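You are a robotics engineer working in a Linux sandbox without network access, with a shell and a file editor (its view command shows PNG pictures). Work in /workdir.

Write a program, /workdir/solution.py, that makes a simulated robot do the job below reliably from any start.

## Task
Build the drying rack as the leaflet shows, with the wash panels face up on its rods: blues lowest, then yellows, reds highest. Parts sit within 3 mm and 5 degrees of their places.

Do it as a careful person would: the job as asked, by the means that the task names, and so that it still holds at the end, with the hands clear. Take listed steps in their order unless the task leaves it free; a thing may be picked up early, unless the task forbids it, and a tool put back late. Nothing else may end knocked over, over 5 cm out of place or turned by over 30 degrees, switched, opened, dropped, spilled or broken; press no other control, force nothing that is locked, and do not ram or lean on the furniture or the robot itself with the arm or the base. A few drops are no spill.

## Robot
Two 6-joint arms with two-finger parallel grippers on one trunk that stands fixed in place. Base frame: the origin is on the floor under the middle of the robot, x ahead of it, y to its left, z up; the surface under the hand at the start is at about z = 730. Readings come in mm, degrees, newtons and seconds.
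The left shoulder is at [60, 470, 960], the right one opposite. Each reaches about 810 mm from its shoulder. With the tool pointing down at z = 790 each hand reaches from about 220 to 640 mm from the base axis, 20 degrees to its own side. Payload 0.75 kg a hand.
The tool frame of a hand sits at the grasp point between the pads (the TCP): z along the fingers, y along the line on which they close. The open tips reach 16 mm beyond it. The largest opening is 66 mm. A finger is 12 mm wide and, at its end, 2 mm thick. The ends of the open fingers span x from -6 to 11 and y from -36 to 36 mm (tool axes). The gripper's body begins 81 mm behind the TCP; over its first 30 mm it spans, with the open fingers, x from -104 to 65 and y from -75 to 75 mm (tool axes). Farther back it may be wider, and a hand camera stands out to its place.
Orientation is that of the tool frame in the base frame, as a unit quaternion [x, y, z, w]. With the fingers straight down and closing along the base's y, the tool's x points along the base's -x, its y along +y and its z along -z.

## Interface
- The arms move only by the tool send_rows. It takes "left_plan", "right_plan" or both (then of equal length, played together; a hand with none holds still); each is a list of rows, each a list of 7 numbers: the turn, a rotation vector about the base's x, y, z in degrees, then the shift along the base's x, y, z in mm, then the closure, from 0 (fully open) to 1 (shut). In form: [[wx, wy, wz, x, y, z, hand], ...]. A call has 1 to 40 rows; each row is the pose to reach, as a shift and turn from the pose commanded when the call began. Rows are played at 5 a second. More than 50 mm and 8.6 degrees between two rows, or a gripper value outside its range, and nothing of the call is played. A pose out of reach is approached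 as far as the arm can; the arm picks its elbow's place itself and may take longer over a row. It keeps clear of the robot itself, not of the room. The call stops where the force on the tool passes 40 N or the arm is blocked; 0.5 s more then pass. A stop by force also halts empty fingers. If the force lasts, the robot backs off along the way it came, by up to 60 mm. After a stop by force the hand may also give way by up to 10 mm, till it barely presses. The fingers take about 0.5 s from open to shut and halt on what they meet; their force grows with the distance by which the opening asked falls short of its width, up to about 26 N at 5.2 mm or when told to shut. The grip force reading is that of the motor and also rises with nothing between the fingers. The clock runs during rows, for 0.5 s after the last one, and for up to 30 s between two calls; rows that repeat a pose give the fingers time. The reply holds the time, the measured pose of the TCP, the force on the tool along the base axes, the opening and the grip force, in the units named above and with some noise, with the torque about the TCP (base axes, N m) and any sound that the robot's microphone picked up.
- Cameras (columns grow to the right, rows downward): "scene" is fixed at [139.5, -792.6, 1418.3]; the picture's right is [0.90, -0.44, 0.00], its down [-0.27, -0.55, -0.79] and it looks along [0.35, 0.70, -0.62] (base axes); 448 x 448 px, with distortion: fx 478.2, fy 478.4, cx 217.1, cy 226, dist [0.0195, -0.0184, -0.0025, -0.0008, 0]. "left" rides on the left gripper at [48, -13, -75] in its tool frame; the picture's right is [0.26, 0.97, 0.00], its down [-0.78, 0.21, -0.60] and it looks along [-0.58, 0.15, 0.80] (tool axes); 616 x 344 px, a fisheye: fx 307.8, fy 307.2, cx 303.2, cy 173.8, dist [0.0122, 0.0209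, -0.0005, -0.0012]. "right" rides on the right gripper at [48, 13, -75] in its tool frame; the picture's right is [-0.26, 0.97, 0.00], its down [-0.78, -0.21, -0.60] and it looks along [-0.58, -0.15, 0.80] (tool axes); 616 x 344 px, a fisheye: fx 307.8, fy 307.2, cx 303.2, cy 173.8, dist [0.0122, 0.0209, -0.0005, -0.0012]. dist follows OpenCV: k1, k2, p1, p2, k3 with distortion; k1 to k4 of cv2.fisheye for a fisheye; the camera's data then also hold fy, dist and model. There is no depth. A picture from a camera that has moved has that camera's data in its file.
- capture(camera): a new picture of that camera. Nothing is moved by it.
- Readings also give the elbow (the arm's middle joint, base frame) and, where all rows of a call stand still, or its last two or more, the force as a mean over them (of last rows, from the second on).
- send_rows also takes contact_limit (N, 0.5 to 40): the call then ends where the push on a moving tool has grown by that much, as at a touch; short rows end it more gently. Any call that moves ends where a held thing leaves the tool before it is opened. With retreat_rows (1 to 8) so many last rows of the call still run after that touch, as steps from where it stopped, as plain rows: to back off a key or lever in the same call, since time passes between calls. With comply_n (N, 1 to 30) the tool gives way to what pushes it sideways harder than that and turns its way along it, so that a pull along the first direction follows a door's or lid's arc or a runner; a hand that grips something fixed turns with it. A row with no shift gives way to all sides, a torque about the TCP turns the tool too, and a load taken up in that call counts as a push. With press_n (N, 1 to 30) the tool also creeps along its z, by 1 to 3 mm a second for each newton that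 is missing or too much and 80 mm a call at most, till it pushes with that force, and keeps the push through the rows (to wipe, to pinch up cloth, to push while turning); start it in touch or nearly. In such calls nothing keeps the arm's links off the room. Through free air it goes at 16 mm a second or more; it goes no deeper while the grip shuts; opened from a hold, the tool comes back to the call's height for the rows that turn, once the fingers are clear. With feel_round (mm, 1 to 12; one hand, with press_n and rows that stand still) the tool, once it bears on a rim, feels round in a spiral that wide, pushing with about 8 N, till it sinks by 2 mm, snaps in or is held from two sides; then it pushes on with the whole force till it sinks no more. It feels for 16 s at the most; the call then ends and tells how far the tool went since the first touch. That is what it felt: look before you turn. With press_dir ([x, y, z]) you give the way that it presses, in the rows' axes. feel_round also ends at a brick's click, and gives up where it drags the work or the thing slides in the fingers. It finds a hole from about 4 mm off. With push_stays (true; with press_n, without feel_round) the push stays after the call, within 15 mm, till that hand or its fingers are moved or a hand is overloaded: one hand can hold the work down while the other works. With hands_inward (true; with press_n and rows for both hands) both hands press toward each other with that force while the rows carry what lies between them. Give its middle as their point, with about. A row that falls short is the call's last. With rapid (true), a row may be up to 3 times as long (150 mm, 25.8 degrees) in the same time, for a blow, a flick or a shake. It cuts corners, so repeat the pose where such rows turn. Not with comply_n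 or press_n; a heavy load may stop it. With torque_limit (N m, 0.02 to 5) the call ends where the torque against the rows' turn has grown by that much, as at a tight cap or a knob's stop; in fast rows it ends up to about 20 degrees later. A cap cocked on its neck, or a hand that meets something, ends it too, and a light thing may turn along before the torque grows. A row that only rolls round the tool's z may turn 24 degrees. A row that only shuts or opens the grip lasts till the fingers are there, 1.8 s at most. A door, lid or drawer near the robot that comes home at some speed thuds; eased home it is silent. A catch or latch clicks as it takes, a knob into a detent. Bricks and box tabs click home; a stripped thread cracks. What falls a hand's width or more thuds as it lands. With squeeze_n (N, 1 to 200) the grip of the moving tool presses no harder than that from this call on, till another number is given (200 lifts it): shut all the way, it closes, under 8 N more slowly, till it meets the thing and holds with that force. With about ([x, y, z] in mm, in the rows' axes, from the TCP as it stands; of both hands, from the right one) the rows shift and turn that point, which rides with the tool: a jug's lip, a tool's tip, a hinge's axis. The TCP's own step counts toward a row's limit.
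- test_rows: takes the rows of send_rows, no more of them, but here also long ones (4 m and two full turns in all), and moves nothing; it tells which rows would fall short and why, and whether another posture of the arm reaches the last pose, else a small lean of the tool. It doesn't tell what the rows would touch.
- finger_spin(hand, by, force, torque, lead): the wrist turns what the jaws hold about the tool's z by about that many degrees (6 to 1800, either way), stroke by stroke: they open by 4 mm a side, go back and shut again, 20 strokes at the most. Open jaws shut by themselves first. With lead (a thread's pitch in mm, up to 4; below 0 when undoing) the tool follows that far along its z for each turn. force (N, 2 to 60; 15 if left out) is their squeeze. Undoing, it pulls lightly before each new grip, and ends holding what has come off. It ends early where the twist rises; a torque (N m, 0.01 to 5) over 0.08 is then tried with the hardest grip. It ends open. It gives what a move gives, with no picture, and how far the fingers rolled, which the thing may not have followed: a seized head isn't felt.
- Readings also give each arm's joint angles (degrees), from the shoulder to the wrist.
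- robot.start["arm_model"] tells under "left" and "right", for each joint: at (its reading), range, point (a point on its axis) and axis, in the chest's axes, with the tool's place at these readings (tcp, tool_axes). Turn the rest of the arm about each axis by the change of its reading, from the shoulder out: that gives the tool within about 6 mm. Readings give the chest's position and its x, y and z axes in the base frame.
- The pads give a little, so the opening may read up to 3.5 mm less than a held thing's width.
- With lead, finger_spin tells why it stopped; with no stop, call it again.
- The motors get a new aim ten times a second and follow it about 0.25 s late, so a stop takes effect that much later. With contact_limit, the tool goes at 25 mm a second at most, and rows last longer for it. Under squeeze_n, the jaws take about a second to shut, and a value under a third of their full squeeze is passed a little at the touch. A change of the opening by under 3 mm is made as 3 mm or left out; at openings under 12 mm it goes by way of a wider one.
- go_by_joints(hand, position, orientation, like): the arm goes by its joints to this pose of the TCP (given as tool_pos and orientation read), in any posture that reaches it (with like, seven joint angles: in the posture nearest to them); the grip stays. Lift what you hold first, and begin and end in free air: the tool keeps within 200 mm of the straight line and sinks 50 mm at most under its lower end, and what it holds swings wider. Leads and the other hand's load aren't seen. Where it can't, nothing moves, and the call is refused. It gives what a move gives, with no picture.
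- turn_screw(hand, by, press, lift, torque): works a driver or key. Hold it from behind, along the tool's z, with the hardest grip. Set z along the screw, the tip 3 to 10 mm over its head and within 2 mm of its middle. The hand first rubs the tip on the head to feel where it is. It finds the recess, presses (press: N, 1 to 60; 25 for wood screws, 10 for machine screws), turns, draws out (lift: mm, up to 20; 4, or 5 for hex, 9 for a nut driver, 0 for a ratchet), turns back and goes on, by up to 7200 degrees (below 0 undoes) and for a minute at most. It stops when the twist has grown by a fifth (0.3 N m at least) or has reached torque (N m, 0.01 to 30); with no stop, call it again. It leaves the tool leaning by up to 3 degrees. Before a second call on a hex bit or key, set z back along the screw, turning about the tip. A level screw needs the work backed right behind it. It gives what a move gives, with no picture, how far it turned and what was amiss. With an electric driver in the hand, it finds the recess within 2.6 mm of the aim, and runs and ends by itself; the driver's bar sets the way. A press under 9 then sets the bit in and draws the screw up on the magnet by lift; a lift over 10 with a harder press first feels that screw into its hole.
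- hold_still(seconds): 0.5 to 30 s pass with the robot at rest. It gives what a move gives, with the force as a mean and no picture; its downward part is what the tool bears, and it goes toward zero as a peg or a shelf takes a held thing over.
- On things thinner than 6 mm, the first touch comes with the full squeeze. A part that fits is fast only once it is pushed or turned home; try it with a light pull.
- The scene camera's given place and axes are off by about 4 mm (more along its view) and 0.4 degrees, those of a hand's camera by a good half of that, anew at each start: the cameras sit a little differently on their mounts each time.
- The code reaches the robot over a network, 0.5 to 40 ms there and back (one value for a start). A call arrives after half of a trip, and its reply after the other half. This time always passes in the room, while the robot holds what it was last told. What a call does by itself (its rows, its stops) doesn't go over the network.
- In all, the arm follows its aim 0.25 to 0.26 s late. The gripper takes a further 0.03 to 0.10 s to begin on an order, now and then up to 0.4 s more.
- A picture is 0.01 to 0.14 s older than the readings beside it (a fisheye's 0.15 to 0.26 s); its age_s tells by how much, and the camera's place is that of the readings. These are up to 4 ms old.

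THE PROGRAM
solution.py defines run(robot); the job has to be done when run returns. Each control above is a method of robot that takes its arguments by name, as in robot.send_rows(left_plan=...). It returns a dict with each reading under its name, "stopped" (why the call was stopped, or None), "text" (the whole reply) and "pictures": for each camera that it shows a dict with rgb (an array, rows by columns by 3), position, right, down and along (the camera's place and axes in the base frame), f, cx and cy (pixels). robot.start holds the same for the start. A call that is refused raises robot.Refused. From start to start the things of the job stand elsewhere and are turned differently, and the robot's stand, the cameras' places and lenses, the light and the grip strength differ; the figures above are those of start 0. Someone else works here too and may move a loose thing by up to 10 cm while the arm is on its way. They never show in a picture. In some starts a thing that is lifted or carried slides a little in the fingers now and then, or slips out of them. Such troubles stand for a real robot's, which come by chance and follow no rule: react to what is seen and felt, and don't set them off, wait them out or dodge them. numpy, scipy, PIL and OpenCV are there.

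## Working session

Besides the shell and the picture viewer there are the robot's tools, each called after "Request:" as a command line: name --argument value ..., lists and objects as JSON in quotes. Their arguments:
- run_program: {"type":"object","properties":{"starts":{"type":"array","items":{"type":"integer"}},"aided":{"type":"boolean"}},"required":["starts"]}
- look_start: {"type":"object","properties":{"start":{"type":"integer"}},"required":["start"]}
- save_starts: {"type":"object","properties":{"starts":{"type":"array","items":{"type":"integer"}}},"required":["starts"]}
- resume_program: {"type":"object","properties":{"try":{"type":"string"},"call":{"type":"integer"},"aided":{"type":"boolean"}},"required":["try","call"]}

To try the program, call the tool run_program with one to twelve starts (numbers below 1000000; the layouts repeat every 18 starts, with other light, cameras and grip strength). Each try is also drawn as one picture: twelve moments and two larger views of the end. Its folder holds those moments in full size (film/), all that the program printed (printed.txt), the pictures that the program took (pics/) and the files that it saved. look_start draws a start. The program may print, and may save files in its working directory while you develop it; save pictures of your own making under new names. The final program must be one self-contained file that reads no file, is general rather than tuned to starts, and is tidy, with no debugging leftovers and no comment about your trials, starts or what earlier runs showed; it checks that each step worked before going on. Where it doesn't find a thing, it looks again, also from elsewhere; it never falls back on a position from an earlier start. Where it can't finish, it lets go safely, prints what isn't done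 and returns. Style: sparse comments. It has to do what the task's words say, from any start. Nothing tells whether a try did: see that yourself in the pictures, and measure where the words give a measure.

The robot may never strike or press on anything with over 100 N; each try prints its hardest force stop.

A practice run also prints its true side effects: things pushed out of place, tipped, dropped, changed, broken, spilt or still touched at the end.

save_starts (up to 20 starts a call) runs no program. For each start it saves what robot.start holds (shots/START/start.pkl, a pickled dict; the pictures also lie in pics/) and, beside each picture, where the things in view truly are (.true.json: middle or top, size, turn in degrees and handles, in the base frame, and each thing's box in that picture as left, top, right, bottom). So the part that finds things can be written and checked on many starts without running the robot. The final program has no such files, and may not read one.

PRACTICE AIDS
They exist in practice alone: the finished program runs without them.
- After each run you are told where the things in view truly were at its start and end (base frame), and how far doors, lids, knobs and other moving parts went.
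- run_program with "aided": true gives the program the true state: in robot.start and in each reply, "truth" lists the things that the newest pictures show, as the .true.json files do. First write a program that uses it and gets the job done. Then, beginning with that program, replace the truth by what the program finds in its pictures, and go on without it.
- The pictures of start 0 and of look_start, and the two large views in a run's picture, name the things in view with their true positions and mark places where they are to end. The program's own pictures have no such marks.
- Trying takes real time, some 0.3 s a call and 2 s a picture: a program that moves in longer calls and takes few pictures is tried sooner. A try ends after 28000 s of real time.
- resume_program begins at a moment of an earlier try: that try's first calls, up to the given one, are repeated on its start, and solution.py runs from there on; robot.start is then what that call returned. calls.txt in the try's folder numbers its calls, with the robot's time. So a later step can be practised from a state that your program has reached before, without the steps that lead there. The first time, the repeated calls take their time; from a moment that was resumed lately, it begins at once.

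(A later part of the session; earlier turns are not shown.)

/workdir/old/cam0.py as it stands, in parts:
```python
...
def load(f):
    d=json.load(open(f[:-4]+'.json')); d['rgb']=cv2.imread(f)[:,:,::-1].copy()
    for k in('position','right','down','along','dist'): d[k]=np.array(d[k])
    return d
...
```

Request:
run_program --starts '[0,19,38,61,80,100,120,140,161]' --aided true

```text
start 0: the program ran to its end; ended at 101 s after 50 calls; force stops 0; side effects: none; picture: runs/010_start0/film.png
truly, at the start (base frame, mm): notched side middle [525.0, 120.0, 765.0], turned -90.0 degrees; rack rod middle [300.0, 240.0, 754.0], turned -90.0 degrees; ultramarine wash panel middle [364.0, -330.0, 753.0], turned -90.0 degrees; notched side middle [525.0, 168.0, 765.0], turned -90.0 degrees; rack rod middle [340.0, 240.0, 754.0], turned -90.0 degrees; phthalo blue wash panel middle [516.0, -245.0, 753.0], turned -90.0 degrees; notched side middle [525.0, 216.0, 765.0], turned -90.0 degrees; rack rod middle [380.0, 240.0, 754.0], turned -90.0 degrees; gamboge wash panel middle [364.0, -415.0, 753.0], turned -90.0 degrees; notched side middle [525.0, 264.0, 765.0], turned -90.0 degrees; rack rod middle [420.0, 240.0, 754.0], turned -90.0 degrees; lemon yellow wash panel middle [516.0, -330.0, 753.0], turned -90.0 degrees; notched side middle [562.0, 307.0, 765.0], turned 83.0 degrees; rack rod middle [300.0, -45.0, 754.0], turned -90.0 degrees; scarlet wash panel middle [516.0, -415.0, 753.0], turned -90.0 degrees; notched side middle [477.0, 426.0, 738.0], turned 6.0 degrees
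truly, at the end (base frame, mm): notched side middle [525.0, 120.0, 765.0], turned -90.0 degrees; rack rod middle [300.0, 240.0, 754.0], turned -90.0 degrees; ultramarine wash panel middle [364.0, -330.0, 753.0], turned -90.0 degrees; notched side middle [525.0, 168.0, 765.0], turned -90.0 degrees; rack rod middle [340.0, 240.0, 754.0], turned -90.0 degrees; phthalo blue wash panel middle [516.0, -245.0, 753.0], turned -90.0 degrees; notched side middle [525.0, 216.0, 765.0], turned -90.0 degrees; rack rod middle [380.0, 240.0, 754.0], turned -90.0 degrees; gamboge wash panel middle [364.0, -415.0, 753.0], turned -90.0 degrees; notched side middle [525.0, 264.0, 765.0], turned -90.0 degrees; rack rod middle [420.0, 240.0, 754.0], turned -90.0 degrees; lemon yellow wash panel middle [516.0, -330.0, 753.0], turned -90.0 degrees; notched side middle [562.0, 307.0, 765.0], turned 83.0 degrees; rack rod middle [300.0, -45.0, 754.0], turned -90.0 degrees; scarlet wash panel middle [516.0, -415.0, 753.0], turned -90.0 degrees; notched side middle [477.0, 426.0, 738.0], turned 6.0 degrees

start 19: the program ran to its end; ended at 102 s after 50 calls; force stops 0; side effects: none; picture: runs/010_start19/film.png
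truly, at the start (base frame, mm): notched side middle [625.0, 120.0, 765.0], turned -90.0 degrees; rack rod middle [399.0, 240.0, 754.0], turned -90.0 degrees; ultramarine wash panel middle [464.0, -330.0, 753.0], turned -90.0 degrees; notched side middle [625.0, 168.0, 765.0], turned -90.0 degrees; rack rod middle [439.0, 240.0, 754.0], turned -90.0 degrees; phthalo blue wash panel middle [616.0, -245.0, 753.0], turned -90.0 degrees; notched side middle [613.0, 224.0, 765.0], turned 95.0 degrees; rack rod middle [479.0, 240.0, 754.0], turned -90.0 degrees; gamboge wash panel middle [464.0, -415.0, 753.0], turned -90.0 degrees; notched side middle [625.0, 264.0, 765.0], turned -90.0 degrees; rack rod middle [519.0, 240.0, 754.0], turned -90.0 degrees; lemon yellow wash panel middle [616.0, -330.0, 753.0], turned -90.0 degrees; notched side middle [625.0, 312.0, 765.0], turned -90.0 degrees; rack rod middle [400.0, -45.0, 754.0], turned -90.0 degrees; scarlet wash panel middle [616.0, -415.0, 753.0], turned -90.0 degrees; notched side middle [621.0, 429.0, 738.0], turned 21.0 degrees
truly, at the end (base frame, mm): notched side middle [625.0, 120.0, 765.0], turned -90.0 degrees; rack rod middle [399.0, 240.0, 754.0], turned -90.0 degrees; ultramarine wash panel middle [464.0, -330.0, 753.0], turned -90.0 degrees; notched side middle [625.0, 168.0, 765.0], turned -90.0 degrees; rack rod middle [439.0, 240.0, 754.0], turned -90.0 degrees; phthalo blue wash panel middle [616.0, -245.0, 753.0], turned -90.0 degrees; notched side middle [613.0, 224.0, 765.0], turned 95.0 degrees; rack rod middle [479.0, 240.0, 754.0], turned -90.0 degrees; gamboge wash panel middle [464.0, -415.0, 753.0], turned -90.0 degrees; notched side middle [625.0, 264.0, 765.0], turned -90.0 degrees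; rack rod middle [519.0, 240.0, 754.0], turned -90.0 degrees; lemon yellow wash panel middle [616.0, -330.0, 753.0], turned -90.0 degrees; notched side middle [625.0, 312.0, 765.0], turned -90.0 degrees; rack rod middle [400.0, -45.0, 754.0], turned -90.0 degrees; scarlet wash panel middle [616.0, -415.0, 753.0], turned -90.0 degrees; notched side middle [621.0, 429.0, 738.0], turned 21.0 degrees

start 38: the program ran to its end; ended at 103 s after 50 calls; force stops 0; side effects: none; picture: runs/010_start38/film.png
truly, at the start (base frame, mm): notched side middle [570.0, 208.0, 765.0], turned -105.0 degrees; rack rod middle [349.0, 340.0, 754.0], turned -90.0 degrees; ultramarine wash panel middle [414.0, -230.0, 753.0], turned -90.0 degrees; notched side middle [575.0, 268.0, 765.0], turned -90.0 degrees; rack rod middle [389.0, 340.0, 754.0], turned -90.0 degrees; phthalo blue wash panel middle [566.0, -145.0, 753.0], turned -90.0 degrees; notched side middle [575.0, 316.0, 765.0], turned -90.0 degrees; rack rod middle [429.0, 340.0, 754.0], turned -90.0 degrees; gamboge wash panel middle [414.0, -315.0, 753.0], turned -90.0 degrees; notched side middle [575.0, 364.0, 765.0], turned -90.0 degrees; rack rod middle [469.0, 340.0, 754.0], turned -90.0 degrees; lemon yellow wash panel middle [566.0, -230.0, 753.0], turned -90.0 degrees; notched side middle [608.0, 472.0, 765.0], turned -69.0 degrees; rack rod middle [350.0, 55.0, 754.0], turned -90.0 degrees; scarlet wash panel middle [566.0, -315.0, 753.0], turned -90.0 degrees; notched side middle [431.0, 511.0, 738.0], turned -178.0 degrees
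truly, at the end (base frame, mm): notched side middle [570.0, 208.0, 765.0], turned -105.0 degrees; rack rod middle [349.0, 340.0, 754.0], turned -90.0 degrees; ultramarine wash panel middle [414.0, -230.0, 753.0], turned -90.0 degrees; notched side middle [575.0, 268.0, 765.0], turned -90.0 degrees; rack rod middle [389.0, 340.0, 754.0], turned -90.0 degrees; phthalo blue wash panel middle [566.0, -145.0, 753.0], turned -90.0 degrees; notched side middle [575.0, 316.0, 765.0], turned -90.0 degrees; rack rod middle [429.0, 340.0, 754.0], turned -90.0 degrees; gamboge wash panel middle [414.0, -315.0, 753.0], turned -90.0 degrees; notched side middle [575.0, 364.0, 765.0], turned -90.0 degrees; rack rod middle [469.0, 340.0, 754.0], turned -90.0 degrees; lemon yellow wash panel middle [566.0, -230.0, 753.0], turned -90.0 degrees; notched side middle [608.0, 472.0, 765.0], turned -69.0 degrees; rack rod middle [350.0, 55.0, 754.0], turned -90.0 degrees; scarlet wash panel middle [566.0, -315.0, 753.0], turned -90.0 degrees; notched side middle [431.0, 511.0, 738.0], turned -178.0 degrees

start 61: the program ran to its end; ended at 103 s after 50 calls; force stops 0; side effects: none; picture: runs/010_start61/film.png
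truly, at the start (base frame, mm): notched side middle [475.0, 220.0, 765.0], turned -90.0 degrees; rack rod middle [250.0, 340.0, 754.0], turned -90.0 degrees; ultramarine wash panel middle [314.0, -230.0, 753.0], turned -90.0 degrees; notched side middle [475.0, 268.0, 765.0], turned -90.0 degrees; rack rod middle [290.0, 340.0, 754.0], turned -90.0 degrees; phthalo blue wash panel middle [466.0, -145.0, 753.0], turned -90.0 degrees; notched side middle [475.0, 316.0, 765.0], turned -90.0 degrees; rack rod middle [330.0, 340.0, 754.0], turned -90.0 degrees; gamboge wash panel middle [314.0, -315.0, 753.0], turned -90.0 degrees; notched side middle [530.0, 368.0, 765.0], turned -97.0 degrees; rack rod middle [370.0, 340.0, 754.0], turned -90.0 degrees; lemon yellow wash panel middle [466.0, -230.0, 753.0], turned -90.0 degrees; notched side middle [475.0, 412.0, 765.0], turned -90.0 degrees; rack rod middle [250.0, 55.0, 754.0], turned -90.0 degrees; scarlet wash panel middle [466.0, -315.0, 753.0], turned -90.0 degrees; notched side middle [475.0, 460.0, 765.0], turned -90.0 degrees
truly, at the end (base frame, mm): notched side middle [475.0, 220.0, 765.0], turned -90.0 degrees; rack rod middle [250.0, 340.0, 754.0], turned -90.0 degrees; ultramarine wash panel middle [314.0, -230.0, 753.0], turned -90.0 degrees; notched side middle [475.0, 268.0, 765.0], turned -90.0 degrees; rack rod middle [290.0, 340.0, 754.0], turned -90.0 degrees; phthalo blue wash panel middle [466.0, -145.0, 753.0], turned -90.0 degrees; notched side middle [475.0, 316.0, 765.0], turned -90.0 degrees; rack rod middle [330.0, 340.0, 754.0], turned -90.0 degrees; gamboge wash panel middle [314.0, -315.0, 753.0], turned -90.0 degrees; notched side middle [530.0, 368.0, 765.0], turned -97.0 degrees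; rack rod middle [370.0, 340.0, 754.0], turned -90.0 degrees; lemon yellow wash panel middle [466.0, -230.0, 753.0], turned -90.0 degrees; notched side middle [475.0, 412.0, 765.0], turned -90.0 degrees; rack rod middle [250.0, 55.0, 754.0], turned -90.0 degrees; scarlet wash panel middle [466.0, -315.0, 753.0], turned -90.0 degrees; notched side middle [475.0, 460.0, 765.0], turned -90.0 degrees

start 80: the program ran to its end; ended at 104 s after 50 calls; force stops 0; side effects: none; picture: runs/010_start80/film.png
truly, at the start (base frame, mm): notched side middle [575.0, 170.0, 765.0], turned -90.0 degrees; rack rod middle [350.0, 290.0, 754.0], turned -90.0 degrees; ultramarine wash panel middle [414.0, -280.0, 753.0], turned -90.0 degrees; notched side middle [575.0, 218.0, 765.0], turned -90.0 degrees; rack rod middle [390.0, 290.0, 754.0], turned -90.0 degrees; phthalo blue wash panel middle [566.0, -195.0, 753.0], turned -90.0 degrees; notched side middle [575.0, 266.0, 765.0], turned -90.0 degrees; rack rod middle [430.0, 290.0, 754.0], turned -90.0 degrees; gamboge wash panel middle [414.0, -365.0, 753.0], turned -90.0 degrees; notched side middle [611.0, 334.0, 765.0], turned 81.0 degrees; rack rod middle [470.0, 290.0, 754.0], turned -90.0 degrees; lemon yellow wash panel middle [566.0, -280.0, 753.0], turned -90.0 degrees; notched side middle [572.0, 470.0, 738.0], turned -86.0 degrees; rack rod middle [350.0, 5.0, 754.0], turned -90.0 degrees; scarlet wash panel middle [566.0, -365.0, 753.0], turned -90.0 degrees; notched side middle [575.0, 410.0, 765.0], turned -90.0 degrees
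truly, at the end (base frame, mm): notched side middle [575.0, 170.0, 765.0], turned -90.0 degrees; rack rod middle [350.0, 290.0, 754.0], turned -90.0 degrees; ultramarine wash panel middle [414.0, -280.0, 753.0], turned -90.0 degrees; notched side middle [575.0, 218.0, 765.0], turned -90.0 degrees; rack rod middle [390.0, 290.0, 754.0], turned -90.0 degrees; phthalo blue wash panel middle [566.0, -195.0, 753.0], turned -90.0 degrees; notched side middle [575.0, 266.0, 765.0], turned -90.0 degrees; rack rod middle [430.0, 290.0, 754.0], turned -90.0 degrees; gamboge wash panel middle [414.0, -365.0, 753.0], turned -90.0 degrees; notched side middle [611.0, 334.0, 765.0], turned 81.0 degrees; rack rod middle [470.0, 290.0, 754.0], turned -90.0 degrees; lemon yellow wash panel middle [566.0, -280.0, 753.0], turned -90.0 degrees; notched side middle [572.0, 470.0, 738.0], turned -86.0 degrees; rack rod middle [350.0, 5.0, 754.0], turned -90.0 degrees; scarlet wash panel middle [566.0, -365.0, 753.0], turned -90.0 degrees; notched side middle [575.0, 410.0, 765.0], turned -90.0 degrees

start 100: the program ran to its end; ended at 103 s after 50 calls; force stops 0; side effects: none; picture: runs/010_start100/film.png
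truly, at the start (base frame, mm): notched side middle [475.0, 270.0, 765.0], turned -90.0 degrees; rack rod middle [250.0, 390.0, 754.0], turned -90.0 degrees; ultramarine wash panel middle [314.0, -180.0, 753.0], turned -90.0 degrees; notched side middle [475.0, 318.0, 765.0], turned -90.0 degrees; rack rod middle [290.0, 390.0, 754.0], turned -90.0 degrees; phthalo blue wash panel middle [466.0, -95.0, 753.0], turned -90.0 degrees; notched side middle [475.0, 366.0, 765.0], turned -90.0 degrees; rack rod middle [330.0, 390.0, 754.0], turned -90.0 degrees; gamboge wash panel middle [314.0, -265.0, 753.0], turned -90.0 degrees; notched side middle [475.0, 414.0, 765.0], turned -90.0 degrees; rack rod middle [370.0, 390.0, 754.0], turned -90.0 degrees; lemon yellow wash panel middle [466.0, -180.0, 753.0], turned -90.0 degrees; notched side middle [475.0, 462.0, 765.0], turned -90.0 degrees; rack rod middle [250.0, 105.0, 754.0], turned -90.0 degrees; scarlet wash panel middle [466.0, -265.0, 753.0], turned -90.0 degrees; notched side middle [475.0, 583.0, 738.0], turned -139.0 degrees
truly, at the end (base frame, mm): notched side middle [475.0, 270.0, 765.0], turned -90.0 degrees; rack rod middle [250.0, 390.0, 754.0], turned -90.0 degrees; ultramarine wash panel middle [314.0, -180.0, 753.0], turned -90.0 degrees; notched side middle [475.0, 318.0, 765.0], turned -90.0 degrees; rack rod middle [290.0, 390.0, 754.0], turned -90.0 degrees; phthalo blue wash panel middle [466.0, -95.0, 753.0], turned -90.0 degrees; notched side middle [475.0, 366.0, 765.0], turned -90.0 degrees; rack rod middle [330.0, 390.0, 754.0], turned -90.0 degrees; gamboge wash panel middle [314.0, -265.0, 753.0], turned -90.0 degrees; notched side middle [475.0, 414.0, 765.0], turned -90.0 degrees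; rack rod middle [370.0, 390.0, 754.0], turned -90.0 degrees; lemon yellow wash panel middle [466.0, -180.0, 753.0], turned -90.0 degrees; notched side middle [475.0, 462.0, 765.0], turned -90.0 degrees; rack rod middle [250.0, 105.0, 754.0], turned -90.0 degrees; scarlet wash panel middle [466.0, -265.0, 753.0], turned -90.0 degrees; notched side middle [475.0, 583.0, 738.0], turned -139.0 degrees

start 120: the program ran to its end; ended at 103 s after 50 calls; force stops 0; side effects: none; picture: runs/010_start120/film.png
truly, at the start (base frame, mm): notched side middle [575.0, 170.0, 765.0], turned -90.0 degrees; rack rod middle [349.0, 290.0, 754.0], turned -90.0 degrees; ultramarine wash panel middle [414.0, -280.0, 753.0], turned -90.0 degrees; notched side middle [610.0, 215.0, 765.0], turned 78.0 degrees; rack rod middle [389.0, 290.0, 754.0], turned -90.0 degrees; phthalo blue wash panel middle [566.0, -195.0, 753.0], turned -90.0 degrees; notched side middle [575.0, 266.0, 765.0], turned -90.0 degrees; rack rod middle [429.0, 290.0, 754.0], turned -90.0 degrees; gamboge wash panel middle [414.0, -365.0, 753.0], turned -90.0 degrees; notched side middle [425.0, 426.0, 765.0], turned 98.0 degrees; rack rod middle [469.0, 290.0, 754.0], turned -90.0 degrees; lemon yellow wash panel middle [566.0, -280.0, 753.0], turned -90.0 degrees; notched side middle [575.0, 362.0, 765.0], turned -90.0 degrees; rack rod middle [350.0, 5.0, 754.0], turned -90.0 degrees; scarlet wash panel middle [566.0, -365.0, 753.0], turned -90.0 degrees; notched side middle [576.0, 431.0, 765.0], turned 124.0 degrees
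truly, at the end (base frame, mm): notched side middle [575.0, 170.0, 765.0], turned -90.0 degrees; rack rod middle [349.0, 290.0, 754.0], turned -90.0 degrees; ultramarine wash panel middle [414.0, -280.0, 753.0], turned -90.0 degrees; notched side middle [610.0, 215.0, 765.0], turned 78.0 degrees; rack rod middle [389.0, 290.0, 754.0], turned -90.0 degrees; phthalo blue wash panel middle [566.0, -195.0, 753.0], turned -90.0 degrees; notched side middle [575.0, 266.0, 765.0], turned -90.0 degrees; rack rod middle [429.0, 290.0, 754.0], turned -90.0 degrees; gamboge wash panel middle [414.0, -365.0, 753.0], turned -90.0 degrees; notched side middle [425.0, 426.0, 765.0], turned 98.0 degrees; rack rod middle [469.0, 290.0, 754.0], turned -90.0 degrees; lemon yellow wash panel middle [566.0, -280.0, 753.0], turned -90.0 degrees; notched side middle [575.0, 362.0, 765.0], turned -90.0 degrees; rack rod middle [350.0, 5.0, 754.0], turned -90.0 degrees; scarlet wash panel middle [566.0, -365.0, 753.0], turned -90.0 degrees; notched side middle [576.0, 431.0, 765.0], turned 124.0 degrees

start 140: the program ran to its end; ended at 103 s after 50 calls; force stops 0; side effects: none; picture: runs/010_start140/film.png
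truly, at the start (base frame, mm): notched side middle [575.0, 220.0, 765.0], turned -90.0 degrees; rack rod middle [349.0, 340.0, 754.0], turned -90.0 degrees; ultramarine wash panel middle [414.0, -230.0, 753.0], turned -90.0 degrees; notched side middle [575.0, 268.0, 765.0], turned -90.0 degrees; rack rod middle [389.0, 340.0, 754.0], turned -90.0 degrees; phthalo blue wash panel middle [566.0, -145.0, 753.0], turned -90.0 degrees; notched side middle [575.0, 316.0, 765.0], turned -90.0 degrees; rack rod middle [429.0, 340.0, 754.0], turned -90.0 degrees; gamboge wash panel middle [414.0, -315.0, 753.0], turned -90.0 degrees; notched side middle [575.0, 364.0, 765.0], turned -90.0 degrees; rack rod middle [469.0, 340.0, 754.0], turned -90.0 degrees; lemon yellow wash panel middle [566.0, -230.0, 753.0], turned -90.0 degrees; notched side middle [510.0, 520.0, 738.0], turned 89.0 degrees; rack rod middle [350.0, 55.0, 754.0], turned -90.0 degrees; scarlet wash panel middle [566.0, -315.0, 753.0], turned -90.0 degrees; notched side middle [575.0, 460.0, 765.0], turned -90.0 degrees
truly, at the end (base frame, mm): notched side middle [575.0, 220.0, 765.0], turned -90.0 degrees; rack rod middle [349.0, 340.0, 754.0], turned -90.0 degrees; ultramarine wash panel middle [414.0, -230.0, 753.0], turned -90.0 degrees; notched side middle [575.0, 268.0, 765.0], turned -90.0 degrees; rack rod middle [389.0, 340.0, 754.0], turned -90.0 degrees; phthalo blue wash panel middle [566.0, -145.0, 753.0], turned -90.0 degrees; notched side middle [575.0, 316.0, 765.0], turned -90.0 degrees; rack rod middle [429.0, 340.0, 754.0], turned -90.0 degrees; gamboge wash panel middle [414.0, -315.0, 753.0], turned -90.0 degrees; notched side middle [575.0, 364.0, 765.0], turned -90.0 degrees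; rack rod middle [469.0, 340.0, 754.0], turned -90.0 degrees; lemon yellow wash panel middle [566.0, -230.0, 753.0], turned -90.0 degrees; notched side middle [510.0, 520.0, 738.0], turned 89.0 degrees; rack rod middle [350.0, 55.0, 754.0], turned -90.0 degrees; scarlet wash panel middle [566.0, -315.0, 753.0], turned -90.0 degrees; notched side middle [575.0, 460.0, 765.0], turned -90.0 degrees

start 161: the program ran to its end; ended at 102 s after 50 calls; force stops 0; side effects: none; picture: runs/010_start161/film.png
truly, at the start (base frame, mm): notched side middle [525.0, 170.0, 765.0], turned -90.0 degrees; rack rod middle [300.0, 290.0, 754.0], turned -90.0 degrees; ultramarine wash panel middle [364.0, -280.0, 753.0], turned -90.0 degrees; notched side middle [620.0, 296.0, 753.0], turned -4.0 degrees; rack rod middle [340.0, 290.0, 754.0], turned -90.0 degrees; phthalo blue wash panel middle [516.0, -195.0, 753.0], turned -90.0 degrees; notched side middle [525.0, 266.0, 765.0], turned -90.0 degrees; rack rod middle [380.0, 290.0, 754.0], turned -90.0 degrees; gamboge wash panel middle [364.0, -365.0, 753.0], turned -90.0 degrees; notched side middle [525.0, 314.0, 765.0], turned -90.0 degrees; rack rod middle [420.0, 290.0, 754.0], turned -90.0 degrees; lemon yellow wash panel middle [516.0, -280.0, 753.0], turned -90.0 degrees; notched side middle [525.0, 362.0, 765.0], turned -90.0 degrees; rack rod middle [300.0, 5.0, 754.0], turned -90.0 degrees; scarlet wash panel middle [516.0, -365.0, 753.0], turned -90.0 degrees; notched side middle [509.0, 456.0, 761.0], turned -60.0 degrees
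truly, at the end (base frame, mm): notched side middle [525.0, 170.0, 765.0], turned -90.0 degrees; rack rod middle [300.0, 290.0, 754.0], turned -90.0 degrees; ultramarine wash panel middle [364.0, -280.0, 753.0], turned -90.0 degrees; notched side middle [620.0, 296.0, 753.0], turned -4.0 degrees; rack rod middle [340.0, 290.0, 754.0], turned -90.0 degrees; phthalo blue wash panel middle [516.0, -195.0, 753.0], turned -90.0 degrees; notched side middle [525.0, 266.0, 765.0], turned -90.0 degrees; rack rod middle [380.0, 290.0, 754.0], turned -90.0 degrees; gamboge wash panel middle [364.0, -365.0, 753.0], turned -90.0 degrees; notched side middle [525.0, 314.0, 765.0], turned -90.0 degrees; rack rod middle [420.0, 290.0, 754.0], turned -90.0 degrees; lemon yellow wash panel middle [516.0, -280.0, 753.0], turned -90.0 degrees; notched side middle [525.0, 362.0, 765.0], turned -90.0 degrees; rack rod middle [300.0, 5.0, 754.0], turned -90.0 degrees; scarlet wash panel middle [516.0, -365.0, 753.0], turned -90.0 degrees; notched side middle [509.0, 456.0, 761.0], turned -60.0 degrees
```

```bash
cd /workdir && export OMP_NUM_THREADS=1
cat > t_m.py <<'E'
import pickle,cv2,numpy as np
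R=[0,19,38,61,80,100,120,140,161]
L={r:pickle.load(open(f'runs/010_start{r}/log.pkl','rb'))[1] for r in R}
g=lambda r,k:cv2.resize(L[r][k][1]['rgb'][::-1,::-1,::-1],None,fx=.8,fy=.8,interpolation=cv2.INTER_AREA)
sel=[(161,k) for k in range(12)]+[(r,k) for r,k in zip(R,(1,7,9,13,19,6,18,20,15))]
cv2.imwrite('v/a.png',np.vstack([np.hstack([g(*s) for s in sel[i:i+3]]) for i in range(0,21,3)]))
E
python3 t_m.py
```

```text
(no output)
```

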